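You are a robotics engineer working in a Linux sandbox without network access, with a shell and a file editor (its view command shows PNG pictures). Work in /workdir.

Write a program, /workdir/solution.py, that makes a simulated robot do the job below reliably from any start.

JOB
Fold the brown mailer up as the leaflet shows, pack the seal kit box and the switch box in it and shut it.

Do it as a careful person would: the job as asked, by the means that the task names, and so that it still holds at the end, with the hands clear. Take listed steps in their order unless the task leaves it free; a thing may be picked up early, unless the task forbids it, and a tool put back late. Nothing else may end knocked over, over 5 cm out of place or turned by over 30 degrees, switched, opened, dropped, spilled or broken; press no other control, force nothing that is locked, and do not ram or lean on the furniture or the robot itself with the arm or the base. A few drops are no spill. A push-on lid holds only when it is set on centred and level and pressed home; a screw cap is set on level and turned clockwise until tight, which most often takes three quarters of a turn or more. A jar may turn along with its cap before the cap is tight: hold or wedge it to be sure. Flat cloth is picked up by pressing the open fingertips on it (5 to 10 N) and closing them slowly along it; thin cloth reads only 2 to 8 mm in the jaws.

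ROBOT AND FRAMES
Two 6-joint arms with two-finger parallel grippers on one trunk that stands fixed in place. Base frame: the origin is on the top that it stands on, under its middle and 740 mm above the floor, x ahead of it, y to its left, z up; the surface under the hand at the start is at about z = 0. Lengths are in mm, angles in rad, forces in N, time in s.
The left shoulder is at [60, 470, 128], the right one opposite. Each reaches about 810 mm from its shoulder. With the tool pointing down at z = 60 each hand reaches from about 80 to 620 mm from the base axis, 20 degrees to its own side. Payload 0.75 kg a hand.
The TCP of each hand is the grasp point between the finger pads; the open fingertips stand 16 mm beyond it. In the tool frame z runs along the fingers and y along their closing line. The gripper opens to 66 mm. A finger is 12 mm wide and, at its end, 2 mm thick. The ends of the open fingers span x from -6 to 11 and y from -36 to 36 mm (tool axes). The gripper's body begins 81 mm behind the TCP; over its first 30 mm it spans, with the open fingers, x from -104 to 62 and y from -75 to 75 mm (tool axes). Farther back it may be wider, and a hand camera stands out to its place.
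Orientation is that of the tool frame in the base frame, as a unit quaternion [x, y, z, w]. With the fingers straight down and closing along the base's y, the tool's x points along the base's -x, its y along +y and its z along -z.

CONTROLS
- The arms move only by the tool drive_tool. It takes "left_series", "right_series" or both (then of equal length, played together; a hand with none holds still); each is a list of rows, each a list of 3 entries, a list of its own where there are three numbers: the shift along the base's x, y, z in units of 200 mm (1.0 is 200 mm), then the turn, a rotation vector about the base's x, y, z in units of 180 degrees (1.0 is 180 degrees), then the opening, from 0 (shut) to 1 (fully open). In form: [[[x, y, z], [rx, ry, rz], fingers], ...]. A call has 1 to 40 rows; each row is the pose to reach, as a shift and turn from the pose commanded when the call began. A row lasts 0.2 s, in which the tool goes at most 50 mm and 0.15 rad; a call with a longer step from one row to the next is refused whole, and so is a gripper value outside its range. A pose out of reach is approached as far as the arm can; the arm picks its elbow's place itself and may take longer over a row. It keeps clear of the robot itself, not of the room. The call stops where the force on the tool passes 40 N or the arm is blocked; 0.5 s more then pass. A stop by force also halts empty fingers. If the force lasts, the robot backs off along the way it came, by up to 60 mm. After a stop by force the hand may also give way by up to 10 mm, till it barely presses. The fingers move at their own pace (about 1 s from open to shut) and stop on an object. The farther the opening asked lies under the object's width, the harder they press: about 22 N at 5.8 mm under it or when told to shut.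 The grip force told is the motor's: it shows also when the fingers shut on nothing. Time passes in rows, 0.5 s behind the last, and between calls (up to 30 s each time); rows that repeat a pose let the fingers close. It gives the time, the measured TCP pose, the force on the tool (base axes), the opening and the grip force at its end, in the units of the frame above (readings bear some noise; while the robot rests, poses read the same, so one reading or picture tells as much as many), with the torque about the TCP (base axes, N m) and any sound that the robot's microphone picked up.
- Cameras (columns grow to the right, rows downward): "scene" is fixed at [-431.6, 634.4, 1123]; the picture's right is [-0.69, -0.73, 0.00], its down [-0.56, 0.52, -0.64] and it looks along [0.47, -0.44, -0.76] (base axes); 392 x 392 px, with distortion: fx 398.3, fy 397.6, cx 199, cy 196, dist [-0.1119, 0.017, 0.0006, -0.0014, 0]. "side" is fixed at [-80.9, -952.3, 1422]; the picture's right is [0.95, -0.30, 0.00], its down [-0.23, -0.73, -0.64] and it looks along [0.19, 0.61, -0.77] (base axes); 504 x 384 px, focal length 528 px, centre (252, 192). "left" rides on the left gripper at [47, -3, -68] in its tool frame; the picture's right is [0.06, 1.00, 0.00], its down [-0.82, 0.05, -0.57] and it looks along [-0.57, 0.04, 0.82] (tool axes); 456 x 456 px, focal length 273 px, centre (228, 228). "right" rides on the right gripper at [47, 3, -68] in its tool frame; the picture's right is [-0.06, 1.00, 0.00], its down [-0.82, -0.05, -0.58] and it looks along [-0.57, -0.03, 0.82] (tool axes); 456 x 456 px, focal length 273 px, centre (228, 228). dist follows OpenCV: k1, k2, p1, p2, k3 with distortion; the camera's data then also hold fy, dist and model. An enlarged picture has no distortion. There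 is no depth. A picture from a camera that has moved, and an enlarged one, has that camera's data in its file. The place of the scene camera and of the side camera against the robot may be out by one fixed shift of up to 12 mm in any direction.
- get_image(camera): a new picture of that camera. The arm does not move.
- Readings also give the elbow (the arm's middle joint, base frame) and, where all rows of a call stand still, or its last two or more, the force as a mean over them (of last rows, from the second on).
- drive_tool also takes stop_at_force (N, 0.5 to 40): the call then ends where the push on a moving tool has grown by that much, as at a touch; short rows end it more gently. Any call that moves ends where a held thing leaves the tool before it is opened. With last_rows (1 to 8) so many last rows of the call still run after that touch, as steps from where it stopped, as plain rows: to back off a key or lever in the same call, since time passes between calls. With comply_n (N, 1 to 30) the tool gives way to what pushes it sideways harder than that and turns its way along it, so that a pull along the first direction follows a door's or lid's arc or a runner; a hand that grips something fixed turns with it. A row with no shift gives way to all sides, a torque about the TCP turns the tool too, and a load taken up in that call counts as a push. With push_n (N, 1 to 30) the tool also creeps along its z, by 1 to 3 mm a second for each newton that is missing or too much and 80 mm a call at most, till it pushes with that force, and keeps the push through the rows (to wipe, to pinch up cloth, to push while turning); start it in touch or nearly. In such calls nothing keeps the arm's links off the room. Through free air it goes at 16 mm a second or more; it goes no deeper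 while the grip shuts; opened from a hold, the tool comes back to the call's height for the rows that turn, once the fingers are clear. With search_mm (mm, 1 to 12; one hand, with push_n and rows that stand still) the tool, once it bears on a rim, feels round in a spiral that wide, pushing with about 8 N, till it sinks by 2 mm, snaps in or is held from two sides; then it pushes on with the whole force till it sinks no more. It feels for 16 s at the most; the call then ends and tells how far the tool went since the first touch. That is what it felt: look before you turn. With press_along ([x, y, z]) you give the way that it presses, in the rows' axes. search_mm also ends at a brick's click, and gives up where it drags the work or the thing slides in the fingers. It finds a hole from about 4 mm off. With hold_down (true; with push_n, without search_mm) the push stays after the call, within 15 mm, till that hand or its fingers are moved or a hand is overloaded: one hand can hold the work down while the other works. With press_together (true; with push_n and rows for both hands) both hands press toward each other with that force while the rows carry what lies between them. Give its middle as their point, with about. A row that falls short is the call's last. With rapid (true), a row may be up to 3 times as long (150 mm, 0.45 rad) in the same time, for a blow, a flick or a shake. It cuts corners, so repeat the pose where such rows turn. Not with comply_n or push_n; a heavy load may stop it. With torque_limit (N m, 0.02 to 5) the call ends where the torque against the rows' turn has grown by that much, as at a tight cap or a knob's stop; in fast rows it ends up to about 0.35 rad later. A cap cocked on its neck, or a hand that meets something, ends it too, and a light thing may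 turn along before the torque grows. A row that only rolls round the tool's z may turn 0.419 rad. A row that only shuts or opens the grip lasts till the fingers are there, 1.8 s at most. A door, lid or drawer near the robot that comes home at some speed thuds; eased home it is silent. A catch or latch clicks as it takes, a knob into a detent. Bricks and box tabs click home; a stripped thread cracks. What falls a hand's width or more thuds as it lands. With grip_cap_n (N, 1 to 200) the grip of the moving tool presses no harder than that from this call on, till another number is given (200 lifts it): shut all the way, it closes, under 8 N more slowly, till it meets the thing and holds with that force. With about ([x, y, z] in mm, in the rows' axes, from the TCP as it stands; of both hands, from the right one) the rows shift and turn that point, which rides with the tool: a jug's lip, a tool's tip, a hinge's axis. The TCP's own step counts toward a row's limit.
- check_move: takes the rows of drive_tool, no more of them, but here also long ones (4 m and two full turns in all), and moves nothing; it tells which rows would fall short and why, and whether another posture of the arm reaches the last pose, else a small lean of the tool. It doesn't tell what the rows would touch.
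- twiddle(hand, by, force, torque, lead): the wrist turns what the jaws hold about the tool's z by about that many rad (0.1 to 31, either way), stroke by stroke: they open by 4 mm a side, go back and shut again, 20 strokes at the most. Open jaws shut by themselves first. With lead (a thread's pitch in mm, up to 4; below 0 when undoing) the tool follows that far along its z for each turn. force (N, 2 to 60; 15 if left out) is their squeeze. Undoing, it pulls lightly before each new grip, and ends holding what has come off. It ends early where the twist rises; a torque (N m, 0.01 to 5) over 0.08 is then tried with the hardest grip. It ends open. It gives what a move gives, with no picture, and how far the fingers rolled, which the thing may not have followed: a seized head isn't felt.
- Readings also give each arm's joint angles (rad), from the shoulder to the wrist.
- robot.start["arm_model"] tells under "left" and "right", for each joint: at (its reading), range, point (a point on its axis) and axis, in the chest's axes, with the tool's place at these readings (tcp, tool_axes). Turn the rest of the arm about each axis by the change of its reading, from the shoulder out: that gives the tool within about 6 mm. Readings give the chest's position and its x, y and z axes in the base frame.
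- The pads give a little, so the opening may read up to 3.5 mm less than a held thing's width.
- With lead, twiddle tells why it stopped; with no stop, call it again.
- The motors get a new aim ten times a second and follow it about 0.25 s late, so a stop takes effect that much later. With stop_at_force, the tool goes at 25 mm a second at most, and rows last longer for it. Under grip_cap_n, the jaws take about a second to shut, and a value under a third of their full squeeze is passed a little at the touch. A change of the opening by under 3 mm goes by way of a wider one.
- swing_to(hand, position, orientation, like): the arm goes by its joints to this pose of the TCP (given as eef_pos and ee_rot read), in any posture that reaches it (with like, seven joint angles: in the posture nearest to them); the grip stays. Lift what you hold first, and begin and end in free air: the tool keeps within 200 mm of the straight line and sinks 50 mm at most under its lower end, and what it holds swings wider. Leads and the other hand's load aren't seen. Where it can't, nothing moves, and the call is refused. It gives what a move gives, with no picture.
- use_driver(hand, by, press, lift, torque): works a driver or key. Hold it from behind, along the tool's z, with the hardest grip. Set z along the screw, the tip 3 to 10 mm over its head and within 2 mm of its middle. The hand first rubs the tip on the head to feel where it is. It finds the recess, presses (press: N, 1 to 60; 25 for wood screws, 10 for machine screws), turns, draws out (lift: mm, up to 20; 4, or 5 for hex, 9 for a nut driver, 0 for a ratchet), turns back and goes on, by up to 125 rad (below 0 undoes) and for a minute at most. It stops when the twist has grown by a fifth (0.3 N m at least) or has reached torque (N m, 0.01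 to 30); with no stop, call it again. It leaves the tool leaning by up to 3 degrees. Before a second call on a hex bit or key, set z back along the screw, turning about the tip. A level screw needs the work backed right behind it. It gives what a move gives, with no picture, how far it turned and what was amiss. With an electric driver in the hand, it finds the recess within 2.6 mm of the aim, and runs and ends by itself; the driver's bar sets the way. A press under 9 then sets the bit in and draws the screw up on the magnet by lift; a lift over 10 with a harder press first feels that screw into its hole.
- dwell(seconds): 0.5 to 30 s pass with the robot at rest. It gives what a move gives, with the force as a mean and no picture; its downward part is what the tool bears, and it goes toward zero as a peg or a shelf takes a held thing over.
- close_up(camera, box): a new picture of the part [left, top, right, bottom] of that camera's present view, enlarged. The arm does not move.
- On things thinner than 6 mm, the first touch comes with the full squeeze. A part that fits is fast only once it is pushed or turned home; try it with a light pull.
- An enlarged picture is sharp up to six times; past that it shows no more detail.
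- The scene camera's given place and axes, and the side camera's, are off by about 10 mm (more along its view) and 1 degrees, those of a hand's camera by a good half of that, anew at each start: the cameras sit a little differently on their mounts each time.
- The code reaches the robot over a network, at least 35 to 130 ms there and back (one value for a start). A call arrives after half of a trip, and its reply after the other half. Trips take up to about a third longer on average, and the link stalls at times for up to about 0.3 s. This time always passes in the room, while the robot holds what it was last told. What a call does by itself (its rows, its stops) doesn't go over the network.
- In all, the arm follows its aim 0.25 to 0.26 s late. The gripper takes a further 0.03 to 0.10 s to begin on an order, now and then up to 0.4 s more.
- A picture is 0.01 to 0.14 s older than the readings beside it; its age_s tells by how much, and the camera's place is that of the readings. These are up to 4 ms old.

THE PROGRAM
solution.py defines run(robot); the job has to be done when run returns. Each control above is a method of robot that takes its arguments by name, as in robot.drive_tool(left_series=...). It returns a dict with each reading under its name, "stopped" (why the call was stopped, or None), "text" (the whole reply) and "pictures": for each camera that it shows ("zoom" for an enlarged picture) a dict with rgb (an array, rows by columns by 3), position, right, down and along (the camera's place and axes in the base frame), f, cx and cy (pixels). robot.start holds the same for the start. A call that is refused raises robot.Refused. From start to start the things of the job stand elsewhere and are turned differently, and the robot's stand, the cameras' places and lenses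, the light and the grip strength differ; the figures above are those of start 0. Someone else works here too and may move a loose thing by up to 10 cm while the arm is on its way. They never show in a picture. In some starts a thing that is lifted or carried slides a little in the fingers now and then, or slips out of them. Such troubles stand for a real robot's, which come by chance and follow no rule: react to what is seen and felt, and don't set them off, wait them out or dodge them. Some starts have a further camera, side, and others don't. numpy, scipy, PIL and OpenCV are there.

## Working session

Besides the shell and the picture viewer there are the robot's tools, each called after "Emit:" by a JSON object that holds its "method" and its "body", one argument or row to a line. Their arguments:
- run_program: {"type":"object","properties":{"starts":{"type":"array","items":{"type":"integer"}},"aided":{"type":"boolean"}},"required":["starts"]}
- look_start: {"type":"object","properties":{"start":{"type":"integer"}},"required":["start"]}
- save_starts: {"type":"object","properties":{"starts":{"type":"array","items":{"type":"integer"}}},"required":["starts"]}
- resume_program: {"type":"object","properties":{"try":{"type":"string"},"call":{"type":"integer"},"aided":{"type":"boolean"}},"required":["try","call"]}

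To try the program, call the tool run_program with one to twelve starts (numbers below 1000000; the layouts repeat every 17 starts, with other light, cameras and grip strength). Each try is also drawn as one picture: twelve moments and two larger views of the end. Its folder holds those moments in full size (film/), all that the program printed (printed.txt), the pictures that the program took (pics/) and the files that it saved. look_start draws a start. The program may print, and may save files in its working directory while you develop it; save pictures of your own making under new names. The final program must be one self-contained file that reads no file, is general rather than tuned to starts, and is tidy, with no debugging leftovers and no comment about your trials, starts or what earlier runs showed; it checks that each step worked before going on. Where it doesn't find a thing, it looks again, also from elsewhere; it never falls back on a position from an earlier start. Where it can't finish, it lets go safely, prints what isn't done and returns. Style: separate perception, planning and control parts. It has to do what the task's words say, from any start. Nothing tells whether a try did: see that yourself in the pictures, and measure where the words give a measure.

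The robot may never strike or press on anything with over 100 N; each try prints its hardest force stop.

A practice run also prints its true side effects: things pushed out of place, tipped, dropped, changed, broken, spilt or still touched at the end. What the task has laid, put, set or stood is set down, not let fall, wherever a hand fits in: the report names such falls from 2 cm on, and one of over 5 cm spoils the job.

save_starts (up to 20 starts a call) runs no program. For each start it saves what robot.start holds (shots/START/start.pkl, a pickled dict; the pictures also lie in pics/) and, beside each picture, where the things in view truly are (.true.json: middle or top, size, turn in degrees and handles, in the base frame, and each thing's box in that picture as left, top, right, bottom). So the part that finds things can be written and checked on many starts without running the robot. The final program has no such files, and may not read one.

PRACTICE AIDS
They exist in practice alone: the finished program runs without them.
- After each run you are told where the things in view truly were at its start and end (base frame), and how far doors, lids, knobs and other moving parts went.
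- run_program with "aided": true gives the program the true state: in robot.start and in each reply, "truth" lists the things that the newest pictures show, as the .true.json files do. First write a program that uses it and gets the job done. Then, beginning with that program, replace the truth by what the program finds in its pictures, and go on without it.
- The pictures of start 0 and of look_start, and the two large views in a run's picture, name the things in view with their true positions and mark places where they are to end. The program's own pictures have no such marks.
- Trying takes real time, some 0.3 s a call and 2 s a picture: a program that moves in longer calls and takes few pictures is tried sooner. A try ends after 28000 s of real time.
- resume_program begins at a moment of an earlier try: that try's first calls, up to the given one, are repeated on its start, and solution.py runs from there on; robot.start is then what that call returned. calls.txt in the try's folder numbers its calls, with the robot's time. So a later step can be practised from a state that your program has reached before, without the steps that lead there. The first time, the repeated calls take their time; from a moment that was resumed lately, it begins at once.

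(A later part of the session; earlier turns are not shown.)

```bash
cd /workdir && cat src/30_arm.py src/40_planner.py src/50_motion.py
```

```text
# =============================================================== the arms

JOINT_LOW = np.array([-3.054, -1.815, 0.035, -3.054, -1.8326, -3.054])
JOINT_HIGH = np.array([3.054, 1.2217, 3.1067, 3.054, 2.199, 3.054])
UPPER_ARM, FOREARM, WRIST_TO_TCP = np.array([59.55, 0.0, 300.0]), 300.0, 199.7
FULL_GAP = 66.0
TIP = np.array([2.5, 0.0, 16.0])
Way = namedtuple('Way', 'P R gap mailer')


def way(place, R, gap, mailer=None, point=TIP):
    """A waypoint that puts a point of the tool at a place, with the mailer as it should then be."""
    return Way(np.asarray(place, float) - R @ point, R, float(gap), mailer)


def shifted(w, shift):
    return w._replace(P=w.P + shift)


def backed(w, distance):
    return shifted(w, -distance * w.R[:, 2])


def fingertip(gap, side):
    """The inner edge of the end of one finger, in the tool frame."""
    return TIP + (0.0, side * gap / 2, 0.0)


def shoulder(hand):
    return np.array([60.0, 470.0 * SIGN[hand], 128.0])


def linkage(hand, q):
    """TCP, tool axes, a point on each joint's axis, and those axes, for the drawn geometry."""
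    s = -SIGN[hand]
    base = rot_z(s * q[0])
    upper = base @ rot_y(q[1])
    fore = upper @ rot_y(q[2])
    rolled = fore @ rot_z(s * q[3])
    pitched = rolled @ rot_y(q[4])
    tool = pitched @ rot_z(s * q[5])
    start = shoulder(hand)
    elbow = start + upper @ UPPER_ARM
    wrist = elbow + fore[:, 2] * FOREARM
    axes = np.array([s * UP, base[:, 1], base[:, 1], s * fore[:, 2], rolled[:, 1], s * pitched[:, 2]])
    return wrist + tool[:, 2] * WRIST_TO_TCP, tool, np.array([start, start, elbow, wrist, wrist, wrist]), axes


def reach_wrist(hand, wrist):
    """The first three joints that put the wrist at a place, or None."""
    offset = wrist - shoulder(hand)
    radius, upper = np.hypot(*offset[:2]), np.linalg.norm(UPPER_ARM)
    c = (offset @ offset - upper ** 2 - FOREARM ** 2) / (2 * upper * FOREARM)
    if abs(c) > 1:
        return None
    bend, kink = np.arccos(c), np.arctan2(UPPER_ARM[0], UPPER_ARM[2])
    pitch = np.arctan2(radius, offset[2]) - np.arctan2(FOREARM * np.sin(bend), upper + FOREARM * c)
    return np.array([-SIGN[hand] * np.arctan2(offset[1], offset[0]), pitch - kink, bend + kink])


def solve_joints(hand, P, R, flipped):
    """Joint angles for a pose, with the wrist bent one way or the other; None if out of reach."""
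    s = -SIGN[hand]
    q = reach_wrist(hand, P - R[:, 2] * WRIST_TO_TCP)
    if q is None:
        return None
    M = (rot_z(s * q[0]) @ rot_y(q[1] + q[2])).T @ R
    roll, pitch, spin = np.arctan2(M[1, 2], M[0, 2]), np.arccos(np.clip(M[2, 2], -1, 1)), np.arctan2(M[2, 1], -M[2, 0])
    if flipped:
        roll, pitch, spin = roll - np.copysign(np.pi, roll), -pitch, spin - np.copysign(np.pi, spin)
    return np.array([*q, s * roll, pitch, s * spin])


class Arm:
    """One arm as it truly is: the errors of its readings, and how its joints sag and stick.

    `errors` holds six joint offsets, the turn and shift of the hand camera on its mount,
    and the turn and shift of the arm's foot.
    """
    GIVE = 1 / np.array([130.0, 490.0, 600.0, 42.0, 100.0, 20.0])
    SAG = np.radians([0, 0.21, 0.118, 0.4, 0.35, 0])
    STICK = np.radians([0.2, 0.6, 0.3, 0.2, 0.28, 0.28])
    STICK_PER_LOAD = np.radians([0, 0.082, 0.08, 0, 0, 0])

    def __init__(self, hand):
        self.hand = hand
        self.errors = np.zeros(18)
        self.foot = shoulder(hand) * (1, 1, 0)
        self.q = np.zeros(6)
        self.heading = np.zeros(6)
        self.bias = np.zeros(6)
        self.push = np.zeros(3)
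        self.gap = FULL_GAP
        self.commanded = None

    def pose(self, q, errors=None):
        e = self.errors if errors is None else errors
        P, R = linkage(self.hand, q + e[:6])[:2]
        tilt = rotation(e[12:15])
        return self.foot + tilt @ (P - self.foot) + e[15:18], tilt @ R

    def joints(self, P, R, flipped):
        e = self.errors
        tilt = rotation(e[12:15])
        q = solve_joints(self.hand, tilt.T @ (P - e[15:18] - self.foot) + self.foot, tilt.T @ R, flipped)
        return None if q is None else q - e[:6]

    def weight_torques(self, q):
        _, R, points, axes = linkage(self.hand, q)
        start, elbow, wrist = points[[0, 2, 3]]
        masses = [(0.79, start + (elbow - start) * 0.7, 1), (0.32, elbow + (wrist - elbow) * 0.35, 2),
                  (0.41, elbow + (wrist - elbow) * 0.84, 3), (0.115, wrist + R[:, 2] * 47, 4),
                  (0.42, wrist + R @ (-34, 0, 95), 5), (0.18, wrist + R[:, 2] * 145, 5)]
        torques = np.zeros(6)
        for mass, centre, last in masses:
            moments = np.cross((centre - points) / 1000, (0, 0, -9.81 * mass))
            torques[:last + 1] += (axes * moments).sum(1)[:last + 1]
        return torques

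    def order_for(self, q):
        """The joint command that brings the joints to q next, and makes the tip push as asked."""
        P, R, points, axes = linkage(self.hand, q + self.errors[:6])
        bias = (axes * np.cross((P + R @ TIP - points) / 1000, self.push)).sum(1) * self.GIVE
        self.heading = np.clip(self.heading + (q + bias - self.q - self.bias) / np.radians(0.08), -1, 1)
        self.q, self.bias = q, bias
        weight = self.weight_torques(q)
        return q - self.SAG * weight + self.heading * (self.STICK + self.STICK_PER_LOAD * np.abs(weight)) + bias

    def rest_at(self, q):
        self.q, self.heading, self.bias, self.push = q, np.zeros(6), np.zeros(6), np.zeros(3)
        self.commanded = self.order_for(q)


# =============================================================== planning

def finger_corners(gap, side):
    return np.array([(2.5 + a * min(6 + 0.305 * d, 27), side * (gap / 2 + y), 16 - d)
                     for d in (0, 70, 90) for a in (-1, 1) for y in (0.087 * d, 2 + 0.4 * d)])


HAND_PARTS = [cuboid((-28, 28), (-75, 75), (-81, -111)), cuboid((35, 66), (-20, 20), (-60, -100)),
              cuboid((-110, -20), (-25, 25), (-81, -150)), cuboid((-35, 35), (-35, 35), (-111, -215))]
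HAND_POINTS = np.vstack([surface_points(part, 14) for part in HAND_PARTS])
FINGER_POINTS = surface_points(finger_corners(0, 1), 9)
MAST_RADIUS, MAST_FOOT, LINK_RADIUS, SHOULDER_RADIUS = 25.0, 50.0, 38.0, 105.0
Plan = namedtuple('Plan', 'hand flipped margin option')


def outline_distances(outline, origin=400):
    picture = np.ones((2 * origin, 2 * origin), np.uint8)
    cv2.fillPoly(picture, [np.round(np.array(outline)[:, ::-1] + origin).astype(np.int32)], 0)
    return distance_transform_edt(picture).astype(np.float32)


PANEL_DISTANCES = {name: outline_distances(panel.outline) for name, panel in PANELS.items()}


def panel_distance(mailer, name, points):
    R, t = mailer.frame(name)
    local = (points - t) @ R
    index = np.clip(np.round(local[:, :2]).astype(int) + 400, 0, 799)
    beside = PANEL_DISTANCES[name][index[:, 0], index[:, 1]]
    return np.hypot(beside, np.maximum(np.abs(local[:, 2] - CARD / 2) - CARD, 0))


def hand_points(P, R, gap):
    """Points on the gripper's body, and points on its fingers."""
    finger = FINGER_POINTS + (0, gap / 2, 0)
    return P + HAND_POINTS @ R.T, P + np.vstack([finger, finger * (1, -1, 1)]) @ R.T


def link_points(hand, q):
    start, elbow, wrist = linkage(hand, q)[2][[0, 2, 3]]
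    return np.vstack([np.linspace(start, elbow, 8)[3:], np.linspace(elbow, wrist, 10)])


class Planner:
    """Rates hand paths by their room from joint limits, the robot, the mailer and other things."""

    def __init__(self, arms):
        self.arms = arms
        self.table = None

    def other_arm(self, hand):
        arm = self.arms[OTHER[hand]]
        return (cKDTree(np.vstack(hand_points(*arm.pose(arm.q), arm.gap))[::2]),
                cKDTree(link_points(arm.hand, arm.q)))

    def room(self, hand, q, gap, mailer, touched=(), other=None):
        """Distances (mm) from the arm to all that it must keep off; the fingers may touch some panels."""
        body, fingers = hand_points(*self.arms[hand].pose(q), gap)
        whole, links = np.vstack([body, fingers]), link_points(hand, q)
        from_mast = np.hypot(whole[:, 0], whole[:, 1]) - np.where(whole[:, 2] < 100, MAST_FOOT, MAST_RADIUS)
        from_shoulder = np.hypot(whole[:, 0] - 60, np.abs(whole[:, 1]) - 470) + np.maximum(whole[:, 2] - 220, 0)
        room = {'table': body[:, 2].min() if 'base' in touched else whole[:, 2].min(),
                'mast': min(from_mast.min(), np.hypot(links[:, 0], links[:, 1]).min() - MAST_RADIUS - LINK_RADIUS) - 8,
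                'shoulder': min(from_shoulder.min() - SHOULDER_RADIUS, (2.7 - q[2]) * 100)}
        if self.table is not None:
            room['things'] = min(self.table.room(body if 'things' in touched else whole),
                                 self.table.room(links) - LINK_RADIUS)
        if other is not None:
            sparse = whole[::3]
            room['other arm'] = min(other[0].query(sparse, distance_upper_bound=150)[0].min(),
                                    other[0].query(links, distance_upper_bound=150)[0].min() - LINK_RADIUS,
                                    other[1].query(sparse, distance_upper_bound=150)[0].min() - LINK_RADIUS, 100) - 10
        for name in CREASES if mailer is not None else ():
            R, t = mailer.frame(name)
            if R[2, 2] > 0.998 and abs(mailer.point(name, *PANELS[name].outline[0])[2]) < 6:
                continue
            distance = panel_distance(mailer, name, body if name in touched else whole)
            room[name] = distance.min() - 0.5 * np.count_nonzero(distance == 0)
        return room

    def margins(self, hand, ways, flipped, touched=(), other=None):
        """The least room of each kind along a path, with the joints' room reckoned in mm too."""
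        least, before = {}, None
        for w in ways:
            q = self.arms[hand].joints(w.P, w.R, flipped)
            if q is None or (before is not None and np.abs(q - before).max() > 2.5):
                return {'reach': -100.0}
            before = q
            room = self.room(hand, q, w.gap, w.mailer, ('base', *touched), other)
            room['joints'] = min((q - JOINT_LOW).min(), (JOINT_HIGH - q).min(), q[2] - 0.5) * 100 - 3
            room['wrist'] = (abs(q[4]) - 0.18) * 80
            for kind, value in room.items():
                least[kind] = min(least.get(kind, np.inf), value)
        return least

    @staticmethod
    def soft_least(margins):
        values = np.minimum(list(margins.values()), 40.0)
        return -5.0 * np.log(np.exp(-values / 5.0).sum())

    def choose(self, options, path_of, touched=(), beside_other=False):
        """The best of the options. Each begins with a hand; path_of(*option) gives its waypoints."""
        best = None
        for option in options:
            hand, ways = option[0], path_of(*option)
            other = self.other_arm(hand) if beside_other else None
            for flipped in (False, True):
                margin = self.soft_least(self.margins(hand, ways, flipped, touched, other))
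                if best is None or margin > best.margin:
                    best = Plan(hand, flipped, margin, option)
        return best

    def raised(self, hand, q, height, radius=None, bearing=None):
        """q with the wrist moved up to a height, and drawn in or round if asked."""
        offset = linkage(hand, q)[2][3] - shoulder(hand)
        up = max(offset[2], height - shoulder(hand)[2])
        out = min(np.hypot(*offset[:2]), 470.0, np.sqrt(max(575 ** 2 - up ** 2, 0))) if radius is None else radius
        angle = np.arctan2(offset[1], offset[0]) if bearing is None else -SIGN[hand] * bearing
        wrist = shoulder(hand) + (out * np.cos(angle), out * np.sin(angle), up)
        first = reach_wrist(hand, wrist)
        return q if first is None else np.r_[first, q[3:]]

    def route(self, hand, goal, gap, mailer, touched=()):
        """Postures to swing through, the goal included, that keep the arm clear on its way there."""
        start, other = self.arms[hand].q, self.other_arm(hand)

        def clearance(q):
            return min(self.room(hand, q, gap, mailer, touched, other).values())

        wanted = min(25.0, clearance(start) - 3, clearance(goal) - 3)
        routes = [[goal]]
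        for height in (340, 440, 520):
            a, b = self.raised(hand, start, height), self.raised(hand, goal, height)
            routes += [[a, goal], [b, goal], [a, b, goal]]
        for bearing in (0.4, -0.1):
            c, d = (self.raised(hand, q, 480, 330, bearing) for q in (start, goal))
            routes += [[c, d, goal], [self.raised(hand, start, 480), c, d, self.raised(hand, goal, 480), goal]]
        best = (-np.inf, None)
        for route in routes:
            least = np.inf
            for q in tween([start, *route], 0.1)[1:-1]:
                least = min(least, clearance(q))
                if least <= best[0]:
                    break
            if least >= wanted:
                return route
            if least > best[0]:
                best = (least, route)
        if best[0] < min(0.0, wanted - 10):
            raise Mishap(f'no clear way for the {hand} arm')
        return best[1]


# =============================================================== control

class Rig:
    """Moves the arms along waypoints given in the true base frame."""

    def __init__(self, robot):
        self.robot = robot
        self.reading = robot.start
        self.arms = {hand: Arm(hand) for hand in SIGN}
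        self.planner = Planner(self.arms)
        self.heard = ''
        self.adrift = set(SIGN)
        for hand, arm in self.arms.items():
            arm.rest_at(self.joints(hand))

    def joints(self, hand):
        return np.array(self.reading[f'{hand}_joint angles'])[[0, 1, 3, 4, 5, 6]]

    def gap(self, hand):
        return self.reading[f'{hand}_finger_gap']

    def here(self, hand):
        arm = self.arms[hand]
        return Way(*arm.pose(arm.q), arm.gap, None)

    def call(self, control, hands=(), loose=False, **arguments):
        """One call to the robot. With `loose`, card that slips from the fingers is no mishap."""
        try:
            self.reading = getattr(self.robot, control)(**arguments)
        except self.robot.Refused as refusal:
            self.give_up(hands, f'{control} was refused: {refusal}')
        self.heard += self.reading['text']
        stopped = self.reading['stopped']
        if stopped:
            self.adrift = set(SIGN)
        if (stopped and not (loose and 'left the tool' in stopped)) or 'out of reach' in self.reading['text']:
            self.give_up(hands, stopped or 'a pose was out of reach')

    def give_up(self, hands, why):
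        for hand in hands:
            self.arms[hand].rest_at(self.joints(hand))
            self.adrift.add(hand)
        raise Mishap(why)

    def order(self, hand, joints):
        """Command a posture outright. This also gives an arm a known command again after a stop."""
        P, R = linkage(hand, joints)[:2]
        self.call('swing_to', [hand], hand=hand, position=P.tolist(),
                  orientation=Rotation.from_matrix(R).as_quat().tolist(), like=[*joints[:2], 0.0, *joints[2:]])
        self.arms[hand].commanded = joints
        self.adrift.discard(hand)

    def wait(self, seconds):
        for _ in range(-(-seconds // 30)):
            self.call('dwell', seconds=min(seconds, 30))

    def swing(self, hand, goal):
        """Joint-space move, in pieces short enough for the tool to keep near its straight line."""
        arm = self.arms[hand]
        path = np.array([linkage(hand, q)[0] for q in np.linspace(arm.q, goal, 9)])
        bulge = np.linalg.norm(path - np.linspace(path[0], path[-1], 9), axis=1).max()
        if bulge > 150 or path[:, 2].min() < min(path[0, 2], path[-1, 2]) - 35:
            self.swing(hand, (arm.q + goal) / 2)
            return self.swing(hand, goal)
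        self.order(hand, arm.order_for(goal))

    def travel(self, hand, w, flipped, mailer, touched=()):
        """Through free air to a waypoint; the grip stays as it is."""
        goal = self.arms[hand].joints(w.P, w.R, flipped)
        if goal is None:
            raise Mishap('a pose is out of reach')
        self.travel_to(hand, goal, mailer, touched)

    def travel_to(self, hand, goal, mailer, touched=()):
        if np.abs(goal - self.arms[hand].q).max() > 0.01:
            for q in self.planner.route(hand, goal, self.arms[hand].gap, mailer, touched):
                self.swing(hand, q)

    def follow(self, hand, ways, step=20.0, turn=7.0, hold=0, **options):
        """Along straight lines through the waypoints, by at most `step` mm and `turn` degrees a row."""
        arm = self.arms[hand]
        flipped = arm.q[4] + arm.errors[4] < 0
        last, q, targets = self.here(hand), arm.q, []
        for w in ways:
            goal = arm.joints(w.P, w.R, flipped)
            if goal is None:
                raise Mishap('a pose is out of reach')
            shift, spin = w.P - last.P, rotvec(w.R @ last.R.T)
            n = int(max(np.linalg.norm(shift) / step, np.degrees(np.linalg.norm(spin)) / turn,
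                        np.abs(goal - q).max() / 0.2) - 1e-3) + 1
            targets += [(arm.joints(last.P + shift * k / n, rotation(spin * k / n) @ last.R, flipped), w.gap)
                        for k in range(1, n + 1)]
            last, q = w, goal
        rows, q0 = [], arm.commanded
        for q, gap in targets + targets[-1:] * hold:
            q = arm.order_for(q)
            (P0, R0), (P, R) = linkage(hand, q0)[:2], linkage(hand, q)[:2]
            n = int(max(np.linalg.norm(P - P0) / 46, np.linalg.norm(rotvec(R @ R0.T)) / 0.14)) + 1
            rows += [(q0 + (q - q0) * k / n, gap) for k in range(1, n + 1)]
            q0 = q
        self.play(hand, rows, **options)

    def play(self, hand, rows, **options):
        """Send postures and openings to an arm; after a harmless stop, go on from the row that it ended in."""
        arm = self.arms[hand]
        while rows:
            for stopped in sorted(self.adrift, key=hand.__eq__):
                self.order(stopped, self.arms[stopped].commanded)
            (P0, R0), series = linkage(hand, arm.commanded)[:2], []
            for q, arm.gap in rows[:20]:
                P, R = linkage(hand, q)[:2]
                series.append([((P - P0) / 200).tolist(), (rotvec(R @ R0.T) / np.pi).tolist(), arm.gap / FULL_GAP])
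            self.call('drive_tool', [hand], **{f'{hand}_series': series}, **options)
            row = re.search(r'row (\d+)', self.reading['stopped'] or '')
            played = int(row.group(1)) if row else len(series)
            arm.commanded, rows = rows[played - 1][0], rows[played - (played > 1 and bool(row)):]

    def grip(self, hand, gap, force=200):
        self.follow(hand, [self.here(hand)._replace(gap=gap)], hold=3, grip_cap_n=force, loose=True)

    def open(self, hand):
        if self.arms[hand].gap < FULL_GAP:
            self.grip(hand, FULL_GAP)

    def rise(self, hand, bearing):
        """Up out of everything's way, and round to a bearing from the shoulder (rad, inward)."""
        q = self.planner.raised(hand, self.arms[hand].q, 560)
        high = self.planner.raised(hand, q, 560, 260, bearing)
        for goal in (q, np.r_[high[:3], 0.0, np.pi - 0.1 - high[1] - high[2], 0.0]):
            if np.abs(goal - self.arms[hand].q).max() > 0.05:
                self.swing(hand, goal)

    def push(self, hand, force):
        """From the next move on, the fingertips push with this force (N) on what they touch."""
        self.arms[hand].push = force

    def press(self, hand, newtons):
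        self.push(hand, -newtons * UP)

    def feel(self, hand, w, point):
        """Touch down at a waypoint; how much higher than planned a point of the tool came to rest."""
        self.follow(hand, [shifted(w, 6 * UP), shifted(w, 2 * UP)])
        self.press(hand, 10)
        self.follow(hand, [shifted(w, -UP)], hold=1)
        P, R = self.arms[hand].pose(self.joints(hand))
        self.press(hand, 0)
        self.follow(hand, [shifted(w, 7 * UP)])
        return (P + R @ point - w.P - w.R @ point)[2]
```

```bash
cd /workdir && cat tools/lg.sh; tools/lg.sh 045 'rolling the left' 170 | grep -v ' sw ' | head -130
```

```text
#!/bin/bash
# tools/lg.sh RUN [from-pattern] : the log without swings and idle lines
cat /workdir/runs/$1*/log.txt | sed -n "/${2:-.}/,\$p" | grep -vE '^[0-9]+ [0-9]+s (sw|dw) .*\) $' | sed -E 's/^([0-9]+) [0-9]+s dr /\1 /; s/ \(the readings.*//' | cut -c1-${3:-150}
#### rolling the left wall at call 418
  plan ('right', 4) flip -12 {'right inner': -11, 'right top': -2, 'right outer': 1, 'right wing': 3} 0.0s
421 r e2/0 F[1 0 2] g66.1/0 M(277,-7,-0) 
422 r e5/1 F[ 0 -1 13] g65.3/0 M(277,-7,-0) 
423 r e4/2 F[-1 -1 12] g60.0/0 M(277,-7,-0) ba=78 fr=82 rbe=79
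424 r e4/1 F[ 0 -1 13] g54.5/0 M(277,-7,-0) ba=82 rbe=81
425 r e4/1 F[-1 -2 12] g48.3/0 M(277,-7,-0) ba=84 fr=85 rbe=83
426 r e4/1 F[-1 -3 13] g43.3/0 M(277,-7,-0) ba=87 fr=87
  plan ('left', 1, -8, -26) flip -3 {'joints': 1, 'lid': 4, 'left wing': 4, 'shoulder': 12} 0.9s
427 l e8/1 F[ 1 -2 0] g0.0/20 M(277,-7,-0) 
431 l e1/0 F[-2 3 0] g0.0/20 M(277,-6,-0) lo=30
432 l e72/21 F[-2 3 0] g6.0/0 M(277,-7,-0) lfe=88 lo=78 lt=5 li=4
433 l e3/0 F[-2 3 3] g66.2/0 M(277,-7,-1) lbe=89 lo=88 lt=68 li=12
434 l e6/2 F[ 1 -4 2] g27.0/3 M(278,-10,-1) lo=90 lt=99 li=58 rbe=92 rfe=91 NOTE ['stopped in row 17 (left hand): the held thing left the tool; the commanded pose is now 
437 l e5/1 F[-1 2 2] g24.7/1 M(278,-12,-0) 
438 l e4/1 F[-1 4 3] g21.4/28 M(278,-12,-0) lt=97 li=65
439 l e6/1 F[ 3 -6 3] g13.9/28 M(278,-12,-0) lt=74 li=98
440 l e6/1 F[ 5 -13  3] g10.5/28 M(278,-11,-0) lt=69 li=110
441 l e5/1 F[-3 5 6] g8.4/29 M(277,-8,-1) lt=79 li=102 rbe=76 rfe=80 ro=22
442 l e6/1 F[-3 4 5] g8.3/28 M(277,-8,-1) lt=81 li=100 NOTE ['heard: click, click']
443 l e1/0 F[ 3 -5 -1] g24.6/0 M(277,-8,-1) 
444 l e1/0 F[ 0 0 -2] g24.6/0 M(277,-8,-1) 
445 l e4/0 F[ 1 1 -2] g0.1/19 M(277,-8,-1) 
446 l e2/0 F[ 0 -1 1] g0.1/20 M(277,-8,-1) 
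447 l e1/1 F[ 0 1 12] g0.1/19 M(277,-8,-1) 
448 l e1/1 F[-1 0 19] g0.1/19 M(277,-8,-1) 
449 l e1/1 F[-1 0 25] g0.1/20 M(277,-8,-1) 
452 l e1/0 F[ 0 0 -3] g0.1/19 M(277,-8,-1) 
453 r e2/0 F[ 0 -1 -2] g43.6/0 M(276,-10,-1) 
454 l e3/0 F[ 0 -1 -3] g66.1/0 M(276,-10,-1) 
459 r e5/1 F[ 0 1 -2] g65.6/0 M(276,-10,-1) 
  look M(280,-5,-0) ba=88 fr=88 lbe=90 lfe=90 lo=90 lt=90 li=96 rbe=74 rfe=80 ro=24 ri=-3 | d(4.0,4.9,0.8) lt=90/81 ri=-3/1 share 0.82 3.0s
#### rolling the right wall at call 465
  plan ('left', 1, 8)  15 {} 0.1s
467 l e1/0 F[ 0 -1 2] g30.0/0 M(276,-10,-1) 
468 l e2/0 F[0 0 8] g8.9/29 M(277,-10,-1)  tilt3 z7
469 l e2/0 F[ 1 -1 14] g8.8/28 M(277,-10,-1)  tilt4 z8
  plan ('right', 1, -12, -26) flip -3 {'joints': 0, 'right wing': 4, 'lid': 5, 'shoulder': 12, 'right top': 12, 'right inner': 14} 0.8s
470 r e2/0 F[-1 -2 -3] g0.0/21 M(277,-10,-1)  tilt5 z9
473 r e2/0 F[-2 -2 1] g0.0/21 M(277,-10,-1)  tilt5 z9
474 r e76/22 F[-3 -3 0] g0.0/21 M(277,-9,-1) rbe=87 rfe=87 ro=69 rt=3 ri=2 tilt5 z10
475 r e2/0 F[-3 -4 2] g66.2/0 M(277,-9,0) rbe=90 rfe=90 ro=90 rt=82 ri=11 tilt4 z9
476 r e4/1 F[-2 -2 3] g24.9/5 M(277,-6,0) rt=98 ri=62 tilt2 z4
477 r e4/0 F[-2 -6 2] g23.1/22 M(277,-6,0) ri=65 tilt2 z4
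478 r e5/1 F[ 3 3 -1] g17.6/28 M(277,-5,-0) rt=81 ri=88 tilt1 z4
479 r e5/1 F[ 2 5 -1] g13.0/28 M(277,-5,-0) rt=71 ri=104 tilt1 z4
480 r e5/1 F[-2 -2 3] g10.0/20 M(276,-6,-1) ri=109
481 r e4/1 F[ 3 11 -3] g9.1/28 M(276,-6,-1) 
482 r e5/1 F[ 3 14 -4] g10.0/28 M(275,-7,-1) 
483 r e3/0 F[-2 -1 1] g8.6/28 M(275,-7,-0) rt=76 ri=104
484 r e5/1 F[-3 -5 2] g8.4/28 M(275,-7,-0) rt=80 ri=100 NOTE ['heard: click, click']
485 r e2/0 F[2 5 0] g24.4/0 M(275,-8,0)  tilt2 z5
486 r e2/0 F[-1 -1 -3] g24.4/0 M(275,-8,0)  tilt3 z6
487 r e2/0 F[ 0 0 -2] g0.1/20 M(275,-8,0)  tilt3 z7
488 r e3/1 F[ 0 -1 5] g0.1/20 M(275,-6,0) 
489 r e2/0 F[-1 2 16] g0.1/20 M(275,-5,0) 
490 r e2/1 F[-2 -1 18] g0.1/19 M(275,-5,0) 
491 r e2/1 F[-2 2 25] g0.1/19 M(275,-5,0) 
494 r e1/0 F[-1 0 -2] g0.1/19 M(275,-5,0) 
495 l e2/1 F[ 0 -1 -2] g30.0/0 M(275,-5,0) 
496 l e1/0 F[ 0 -1 -3] g30.0/0 M(276,-5,0) 
497 l e3/0 F[-1 -1 -3] g66.0/0 M(276,-5,0) 
501 r e5/1 F[2 3 0] g66.2/0 M(275,-5,0) 
  look M(279,0,1) ba=87 li=-3 fr=87 lbe=90 lfe=90 lo=90 lt=90 li=96 rbe=89 rfe=89 ro=89 rt=90 ri=90 | d(3.8,5.0,0.9) rt=90/80 ri=90/99 share 0.83 3.0s
heard ['heard: click, clicktime: 800.9', 'heard: click, clicktime: 873.8']
DONE
```

View /workdir/runs/045_start4/film.png

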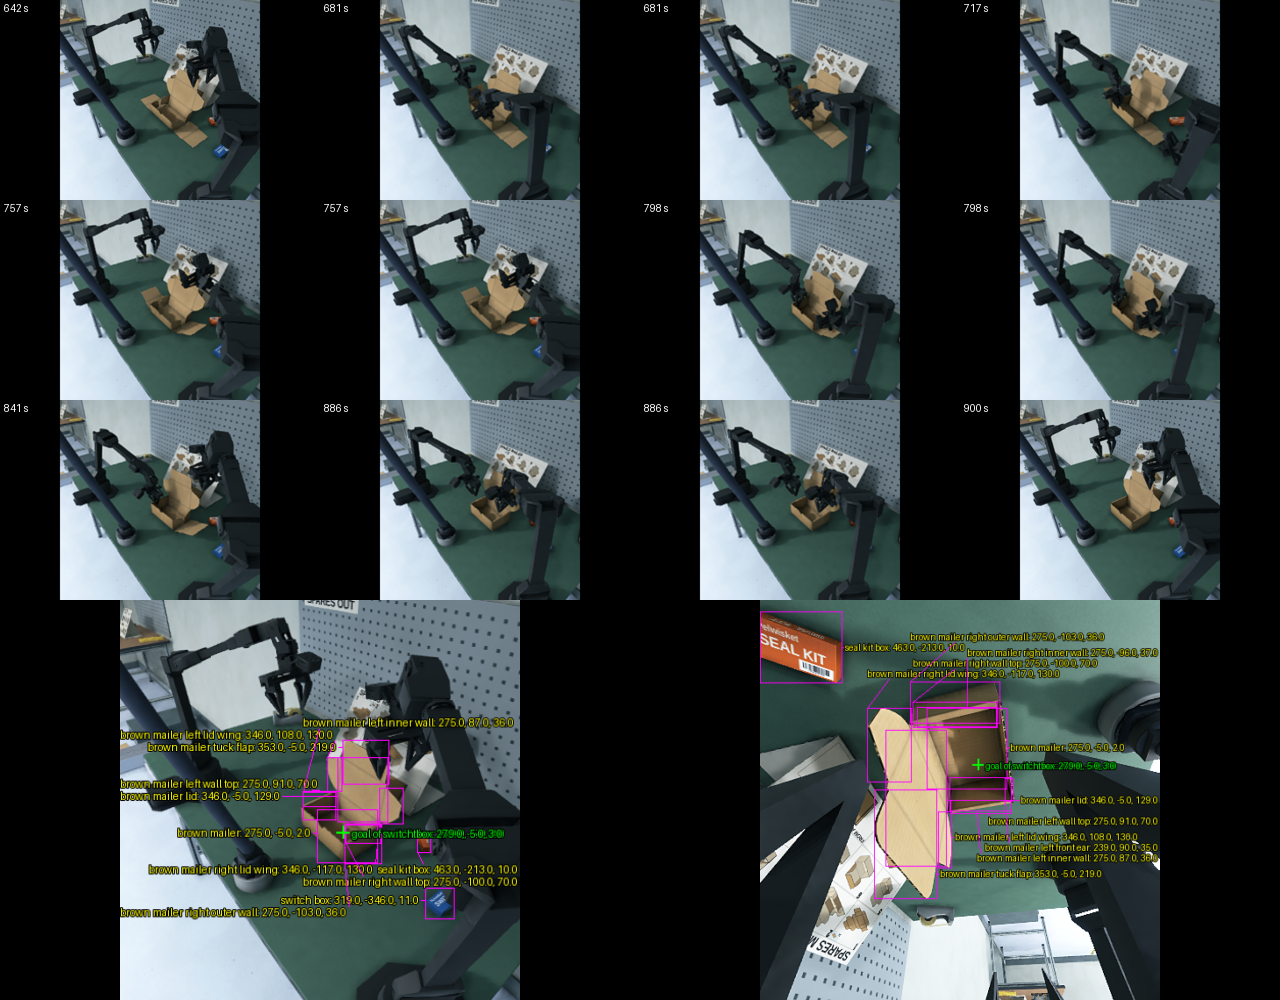

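```bash
cd /workdir && cat src/60_vision.py
```

```text
# =============================================================== perception

SLOTS = [rectangle(19.5 * e, 45.5 * e, 89 * s, 94.5 * s) for e in (1, -1) for s in (1, -1)]
BOX_SIZES = {'seal kit box': (100.0, 50.0, 20.0), 'switch box': (85.0, 45.0, 21.0)}
Box = namedtuple('Box', 'name x y yaw floor')
Matches = namedtuple('Matches', 'samples faces pixels normals weights score rims found')


def outline_samples(spacing):
    """Points along all panels' outlines: the panel's number, the place, and the way out of the panel."""
    rows = []
    for number, panel in enumerate(PANELS.values()):
        for outline, sense in [(panel.outline, 1)] + [(slot, -1) for slot in SLOTS if panel.parent is None]:
            corners = np.array(outline, np.float32)
            sense *= np.sign(cv2.contourArea(corners, oriented=True))
            for a, b in zip(corners, np.roll(corners, -1, 0)):
                count, out = int(np.linalg.norm(b - a) / spacing), sense * unit((b[1] - a[1], a[0] - b[0], 0))
                rows += [(number, *(a + (b - a) * (k + 0.5) / count), CARD / 2, *out) for k in range(count)]
    rows = np.array(rows)
    return rows[:, 0].astype(int), rows[:, 1:4], rows[:, 4:]


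def panel_masks():
    masks = np.array([distances == 0 for distances in PANEL_DISTANCES.values()])
    for (u0, v0), _, (u1, v1), _ in np.round(SLOTS).astype(int) + 400:
        masks[0, min(u0, u1):max(u0, u1), min(v0, v1):max(v0, v1)] = False
    return masks


EDGE_PANEL, EDGE_POINT, EDGE_OUT = outline_samples(4.5)
PANEL_MASKS = panel_masks()
FACE_SAMPLES = np.argwhere(PANEL_MASKS[:, ::14, 1::14]) * (1, 14, 14) - (0, 400, 399)


def panel_frames(mailer):
    R, t = zip(*map(mailer.frame, PANELS))
    return np.array(R), np.array(t)


def placed_points(frames, panels, points):
    return np.einsum('nij,nj->ni', frames[0][panels], points) + frames[1][panels]


def face_points(mailer):
    """Points spread over all panels."""
    flat = np.column_stack([FACE_SAMPLES[:, 1:], np.full(len(FACE_SAMPLES), CARD / 2)])
    return placed_points(panel_frames(mailer), FACE_SAMPLES[:, 0], flat)


def first_hits(frames, origin, through):
    """The first panel on each ray through a point, and how far along it is hit (1 is at the point)."""
    R, t = frames
    start = np.einsum('pj,pjk->pk', origin - t, R)[:, None]
    heading = (through - origin) @ R
    along = (CARD / 2 - start[..., 2]) / (heading[..., 2] + 1e-9)
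    u, v = (np.clip(start[..., k] + along * heading[..., k] + 400.5, 0, 799).astype(int) for k in (0, 1))
    along[~PANEL_MASKS[np.arange(len(R))[:, None], u, v] | (along < 0)] = np.inf
    return along.argmin(0), along.min(0)


def box_corners(box):
    length, width, height = BOX_SIZES[box.name]
    corners = cuboid((-length / 2, length / 2), (-width / 2, width / 2), (0, height))
    return corners @ yawed(box.yaw).T + (box.x, box.y, box.floor)


def sampled(picture, pixels, smooth=True):
    where = (pixels if pixels.ndim == 3 else pixels[:, None]).astype(np.float32) - 0.5
    values = cv2.remap(picture, where, None, cv2.INTER_LINEAR if smooth else cv2.INTER_NEAREST)
    return values.reshape(pixels.shape[:-1])


UNSEEN, TABLE, BROWN, ORANGE, BLUE, PALE = range(6)
BOX_COLOURS = {'seal kit box': ORANGE, 'switch box': BLUE}


class View:
    """A picture, sorted by colour, with the pinhole camera that took it. The robot counts as UNSEEN."""

    def __init__(self, picture, position, axes):
        self.position, self.axes = position, axes
        self.f, self.centre = picture['f'], np.array([picture['cx'], picture['cy']])
        r, g, b = cv2.split(cv2.GaussianBlur(picture['rgb'].astype(np.float32), (0, 0), 0.8))
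        self.warmth, self.light = r - b, np.log(r + g + b + 15)
        red, yellow = (r - g) / (r + g + b + 15), (g - b) / (r + g + b + 15)
        self.kinds = np.full(r.shape, PALE, np.uint8)
        self.kinds[(yellow - red > 0.08) & (yellow > 0.012) & (red < -0.025) & (2 * g - r - b > 20)] = TABLE
        self.kinds[(red > -0.003) & (yellow > 0.04) & (red + yellow > 0.06) & (r - b > 14)] = BROWN
        ruddy = (yellow < 0.72 * red) | (red > np.where(r > 240, 0.08, 0.135))
        self.kinds[(red > 0.06) & (yellow > 0.25 * red) & ruddy] = ORANGE
        self.kinds[(red + yellow < -0.17) & (b > 70)] = BLUE
        dark = ((self.kinds == PALE) & (r + g + b < 390)).astype(np.uint8)
        dark = cv2.dilate(cv2.morphologyEx(dark, cv2.MORPH_OPEN, np.ones((7, 7))), np.ones((5, 5)))
        self.kinds[dark > 0] = UNSEEN

    def project(self, points):
        local = (points - self.position) @ self.axes
        return np.clip(self.centre + self.f * local[..., :2] / np.maximum(local[..., 2:], 1e-3), -9e3, 9e3)

    def kinds_at(self, points):
        """What the picture shows at each of the points."""
        return sampled(self.kinds, self.project(points), smooth=False)

    def match(self, mailer, reach):
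        """Pair the visible edges of a mailer with the nearest edges in the picture, up to `reach` pixels off.

        A rim is an edge with no card behind it; the others show as a change of shade.
        """
        frames = panel_frames(mailer)
        axes, points = frames[0][EDGE_PANEL], placed_points(frames, EDGE_PANEL, EDGE_POINT)
        out, up, sight = np.einsum('nij,nj->ni', axes, EDGE_OUT), axes[:, :, 2], points - self.position
        distance = np.linalg.norm(sight, axis=1)
        across = np.cross(sight, np.cross(up, out))
        across *= (np.sign((across * out).sum(1)) / np.linalg.norm(across, axis=1))[:, None]
        beside = points + across * (CARD / 2 + 2.5 * distance / self.f)[:, None]
        behind, depth = first_hits(frames, self.position, beside)
        gap, rim = (depth - 1) * distance, np.isinf(depth)
        level = (np.abs((frames[0][behind, :, 2] * up).sum(1)) > 0.85) & (np.abs(gap) < 25)
        seen = ((first_hits(frames, self.position, points)[1] - 1) * distance > -4) & ~level & (gap > -15)
        faces = -np.sign((sight * up).sum(1)) * np.where((sight * out).sum(1) < 0, CARD / 6, CARD / 2)
        pixels = self.project(points + up * faces[:, None])
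        seen &= sampled(self.kinds, pixels, smooth=False) != UNSEEN
        samples = np.flatnonzero(seen)
        if not len(samples):
            return Matches(samples, samples, np.zeros((0, 2)), np.zeros((0, 2)), samples, 0.0, samples, samples)
        pixels, rim = pixels[seen], rim[seen]
        along = (self.project(points + np.cross(up, out)) - self.project(points))[seen]
        normals = along[:, ::-1] * (1, -1) / (np.linalg.norm(along, axis=1) + 1e-9)[:, None]
        normals *= np.sign(((self.project(beside) - self.project(points))[seen] * normals).sum(1))[:, None]
        offsets, strength = self.steps(pixels, normals, rim, reach)
        found = strength > 0.25
        astray = np.isin(sampled(self.kinds, pixels - normals * (reach + 1), smooth=False), (TABLE, PALE))
        gain = strength * np.exp(-(offsets / reach) ** 2)
        score = (np.where(rim, gain - 0.4, 0.6 * gain - 0.15) - 0.6 * (astray & ~found)).sum()
        return Matches(samples[found], faces[seen][found], (pixels + normals * offsets[:, None])[found], normals[found],
                       (strength * np.where(rim, 1.0, 0.3))[found], score, samples[rim], samples[rim & found])

    def steps(self, pixels, normals, rim, reach):
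        """The offset and strength (0 to 1) of the likeliest edge on a short line across each pixel."""
        offsets = np.arange(-reach - 3, reach + 4)
        lines = pixels[:, None] + normals[:, None] * offsets[:, None]
        kinds = sampled(self.kinds, lines + normals[:, None] / 2, smooth=False)
        warmth, light = sampled(self.warmth, lines), sampled(self.light, lines)
        fall = np.where(rim[:, None], (warmth[:, 1:-3] - warmth[:, 3:-1]) / 26,
                        np.abs(light[:, 1:-3] - light[:, 3:-1]) / 0.22)
        before, here, after = fall[:, :-2], fall[:, 1:-1], fall[:, 2:]
        inside, outside = kinds[:, :-6], kinds[:, 5:-1]
        fits = (inside == BROWN) & (outside != UNSEEN) & ((outside != BROWN) == rim[:, None])
        peaks = np.where(fits & (here >= before) & (here >= after), here, 0.0)
        offsets = offsets[3:-3] + 0.5 * (before - after) / np.minimum(before - 2 * here + after, -1e-6)
        best = (np.minimum(peaks, 1.5) * np.exp(-np.minimum(offsets / reach, 9) ** 2)).argmax(1)
        rows = np.arange(len(best))
        return np.clip(offsets[rows, best], -reach, reach), np.minimum(peaks[rows, best], 1.0)

    def misses(self, frames, matches):
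        """How far (pixels) each matched edge lies from its partner in the picture."""
        points = EDGE_POINT[matches.samples] + np.outer(matches.faces, UP)
        pixels = self.project(placed_points(frames, EDGE_PANEL[matches.samples], points))
        return ((pixels - matches.pixels) * matches.normals).sum(1)

    def align(self, mailer, slack):
        """Move the camera till the flat blank fits; how well that is known, or None if it does not fit."""
        seen, real = face_points(locate(mailer, [self], 70, 9)), face_points(mailer)
        shown = self.kinds_at(seen) != UNSEEN
        if np.count_nonzero(shown) < 40:
            return None
        rays = [(points[shown] - self.position) / np.linalg.norm(points[shown] - self.position, axis=1)[:, None]
                for points in (real, seen)]
        self.axes = axes = Rotation.align_vectors(*rays)[0].as_matrix() @ self.axes
        frames, position = panel_frames(mailer), self.position
        spread, x = np.repeat([0.08, slack], 3), np.zeros(6)

        def misses(x):
            self.axes, self.position = rotation(x[:3]) @ axes, position + x[3:]
            return self.misses(frames, matches)

        for reach in (16, 12, 8, 6, 4, 3, 2):
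            matches = self.match(mailer, reach)
            x, information = settle(misses, matches.weights, x, np.zeros(6), spread, reach / 3)
            close = np.count_nonzero(np.abs(misses(x)) < 1)
        return information if close > max(60, 0.5 * len(matches.rims)) else None


def settle(misses, weights, x, mean, spread, scale, rounds=2):
    """Robust least squares for x, whose entries may stray from their mean by about their spread.

    Misses well over `scale` hardly count. Gives x and its information matrix.
    """
    for _ in range(rounds):
        r = misses(x)
        J = np.column_stack([(misses(x + step) - r) * 1e3 for step in np.diag(spread / 1e3)])
        w = weights / (1 + (r / scale) ** 2) ** 2 / scale ** 2
        information = J.T @ (J * w[:, None]) + np.eye(len(x))
        x = x - spread * np.linalg.solve(information, J.T @ (w * r) + (x - mean) / spread)
    return x, information / np.outer(spread, spread)


def sheet(x, y, z):
    return np.stack(np.broadcast_arrays(x[:, None], y[None, :], z), axis=-1)


def locate(mailer, views, shift, turn, cell=5.0):
    """The place, within a shift and turn, where the mailer covers most card and least else."""
    points, n = face_points(mailer.placed(0, 0, 0)), int(shift / cell)
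    margin = int(np.hypot(points[:, 0], points[:, 1]).max() / cell) + 2
    offsets, levels = np.arange(-n - margin, n + margin + 1) * cell, np.round(points[:, 2] / 8).astype(int)
    votes = np.array([0, -1, 1, 0, 0, -1], np.float32)
    layers = {k: sum(votes[view.kinds_at(sheet(mailer.x + offsets, mailer.y + offsets, 8.0 * k + 1))] for view in views)
              for k in set(levels)}
    best = (-np.inf,)
    for yaw in mailer.yaw + np.arange(-turn, turn + 1, 3.0):
        cells = np.round(points @ yawed(yaw).T / cell).astype(int) + margin
        score = sum(layers[k][i:i + 2 * n + 1, j:j + 2 * n + 1] for k, (i, j, _) in zip(levels, cells))
        i, j = np.unravel_index(score.argmax(), score.shape)
        best = max(best, (score[i, j], mailer.x + (i - n) * cell, mailer.y + (j - n) * cell, wrapped(yaw)))
    return mailer.placed(*best[1:])


def refined(mailer, views, reaches):
    """The nearest state of the mailer whose edges lie on those in the pictures."""
    def state(x):
        return Mailer(*x[:3], dict(zip(CREASES, x[3:])))

    def misses(x):
        frames = panel_frames(state(x))
        sunk = np.minimum(placed_points(frames, EDGE_PANEL[::4], EDGE_POINT[::4])[:, 2] - CARD / 2, 0)
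        return np.concatenate([view.misses(frames, m) for view, m in zip(views, matches)] + [0.3 * sunk])

    mean = x = np.array([mailer.x, mailer.y, mailer.yaw] + [mailer[name] for name in CREASES])
    spread = np.array([10.0, 10.0, 5.0] + [0.7 if name.endswith('top') else 2.0 for name in CREASES])
    for reach in reaches:
        matches = [view.match(state(x), reach) for view in views]
        weights = np.concatenate([m.weights for m in matches] + [np.full(len(EDGE_PANEL[::4]), 30.0)])
        x, _ = settle(misses, weights, x, mean, spread, reach / 2.5)
    return state(x)


def likeness(mailer, views, reach):
    return sum(view.match(mailer, reach).score for view in views)


def scanned(mailer, views, crease):
    """The mailer with one crease at the angle that fits the pictures best."""
    step = 3.0 if crease in ('back', 'lid') else 6.0
    states = [mailer] + [mailer.bent({crease: angle}) for angle in np.arange(0, 136, step)]
    return max(states, key=lambda state: likeness(state, views, 6) + 3 * (state is mailer))


def share_found(mailer, views):
    """The share of the mailer's rims that the pictures show where they should be."""
    matches = [view.match(mailer, 3) for view in views]
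    return sum(len(m.found) for m in matches) / max(sum(len(m.rims) for m in matches), 60)


def fitted(guesses, views, doubtful):
    """The state of the mailer that the pictures show, sought from the best of some guesses."""
    def improved(state, creases):
        state = refined(locate(state, views, 120, 33), views, (10, 6))
        for crease in creases:
            state = scanned(state, views, crease)
        return refined(state, views, (6, 4, 3, 3))

    def fit(state):
        return likeness(state, views, 4)

    best = max((improved(guess, doubtful) for guess in guesses), key=fit)
    for _ in range(2):
        if share_found(best, views) < 0.68:
            best = max(best, improved(best, CREASES), key=fit)
    return best


def outline_of(view, box):
    """The box as the camera would see it, from 0 to 1."""
    picture = np.zeros(view.kinds.shape, np.uint8)
    corners = np.round((view.project(box_corners(box)) - 0.5) * 16).astype(np.int32)
    cv2.fillConvexPoly(picture, cv2.convexHull(corners), 255, cv2.LINE_AA, 4)
    return picture.astype(np.float32) / 255


def spot_box(name, views, cells, floor):
    """The cell over which the pictures show most of a box's colour, if any does."""
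    kinds = np.array([view.kinds_at(cells + (floor + 18) * UP) for view in views])
    share = (kinds == BOX_COLOURS[name]).sum(0) / ((kinds != UNSEEN).sum(0) + 0.5)
    share = cv2.GaussianBlur(share.astype(np.float32), (0, 0), 20 / np.linalg.norm(cells[1, 0] - cells[0, 0]))
    x, y, _ = cells[np.unravel_index(share.argmax(), share.shape)]
    return Box(name, x, y, 0.0, floor) if share.max() > 0.06 else None


def fit_box(guess, view):
    """The box near the guess whose outline best covers its colour, print and glare; None if there is none."""
    colour = BOX_COLOURS[guess.name]
    votes = np.array([0, -1, 0.5 if colour == ORANGE else -1, -1, -1, 0.7], np.float32)
    votes[colour] = 1
    votes = votes[view.kinds]

    def cover(box):
        return float((outline_of(view, box) * votes).sum())

    box = max((guess._replace(yaw=yaw) for yaw in range(0, 180, 10)), key=cover)
    for step in (12, 12, 8, 8, 4, 4, 2, 2, 1, 0.5):
        box = max((box._replace(x=box.x + step * i, y=box.y + step * j, yaw=box.yaw + step * k)
                   for i, j, k in product((0, -1, 1), repeat=3)), key=cover)
    inside = outline_of(view, box) > 0.5
    return box if inside.any() and votes[inside].mean() > 0.5 and np.mean(view.kinds[inside] == colour) > 0.08 else None


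class Table:
    """The table top and what stands on it, carved out of pictures: space is empty where table shows through it."""
    CELL, TALLEST = 10.0, 290.0
    CELLS = sheet(np.arange(-400, 850, CELL), np.arange(-850, 850, CELL), 0.0)

    def __init__(self, views, blank):
        empty = self.shows_table(views, self.CELLS) | self.near(face_points(blank), 25)
        self.top = np.zeros(empty.shape, np.uint8)
        solid = cv2.morphologyEx(empty.astype(np.uint8), cv2.MORPH_OPEN, np.ones((5, 5)))
        cv2.fillConvexPoly(self.top, cv2.convexHull(cv2.findNonZero(solid)), 1)
        robot = self.near([shoulder(hand) for hand in SIGN], 170) | self.near([(0, 0, 0)], 70)
        standing = cv2.morphologyEx((self.top & ~empty & ~robot).astype(np.uint8), cv2.MORPH_OPEN, np.ones((3, 3))) > 0
        self.heights = np.zeros(empty.shape)
        for z in np.arange(self.CELL, self.TALLEST + 1, self.CELL):
            self.heights[standing] = z
            if standing.any():
                standing[standing] = ~self.shows_table(views, self.CELLS[standing] + z * UP)
        self.boxes, self.distances = {}, None
        self.update()

    @staticmethod
    def shows_table(views, points):
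        return sum(view.kinds_at(points) == TABLE for view in views) > (len(views) > 12)

    def near(self, points, distance):
        return cKDTree(np.array(points)[:, :2]).query(self.CELLS[..., :2])[0] < distance

    def under(self, box, margin):
        return self.near(surface_points(box_corners(box), 8), margin)

    def note(self, box):
        """A loose box lies here now."""
        self.heights[self.under(box, 35) & (self.heights < 100)] = 0
        self.boxes[box.name] = box
        self.update()

    def forget(self, name):
        del self.boxes[name]
        self.update()

    def update(self):
        heights = self.heights.copy()
        for box in self.boxes.values():
            heights[self.under(box, 3)] = box_corners(box)[:, 2].max()
        levels = np.arange(0, self.TALLEST + 100, self.CELL)
        self.distances = distance_transform_edt(levels >= heights[..., None]).astype(np.float32) * self.CELL

    def index(self, points):
        return ((points - self.CELLS[0, 0]) / self.CELL).T

    def room(self, points):
        """The least distance from the points to a thing on the table."""
        distances = map_coordinates(self.distances, self.index(points), order=1, mode='nearest')
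        return distances.min() - self.CELL / 2 - 0.5 * np.count_nonzero(distances < 2)

    def carries(self, points):
        """Whether the table top lies under all the points."""
        return map_coordinates(self.top, self.index(points)[:2], order=0).all()
```

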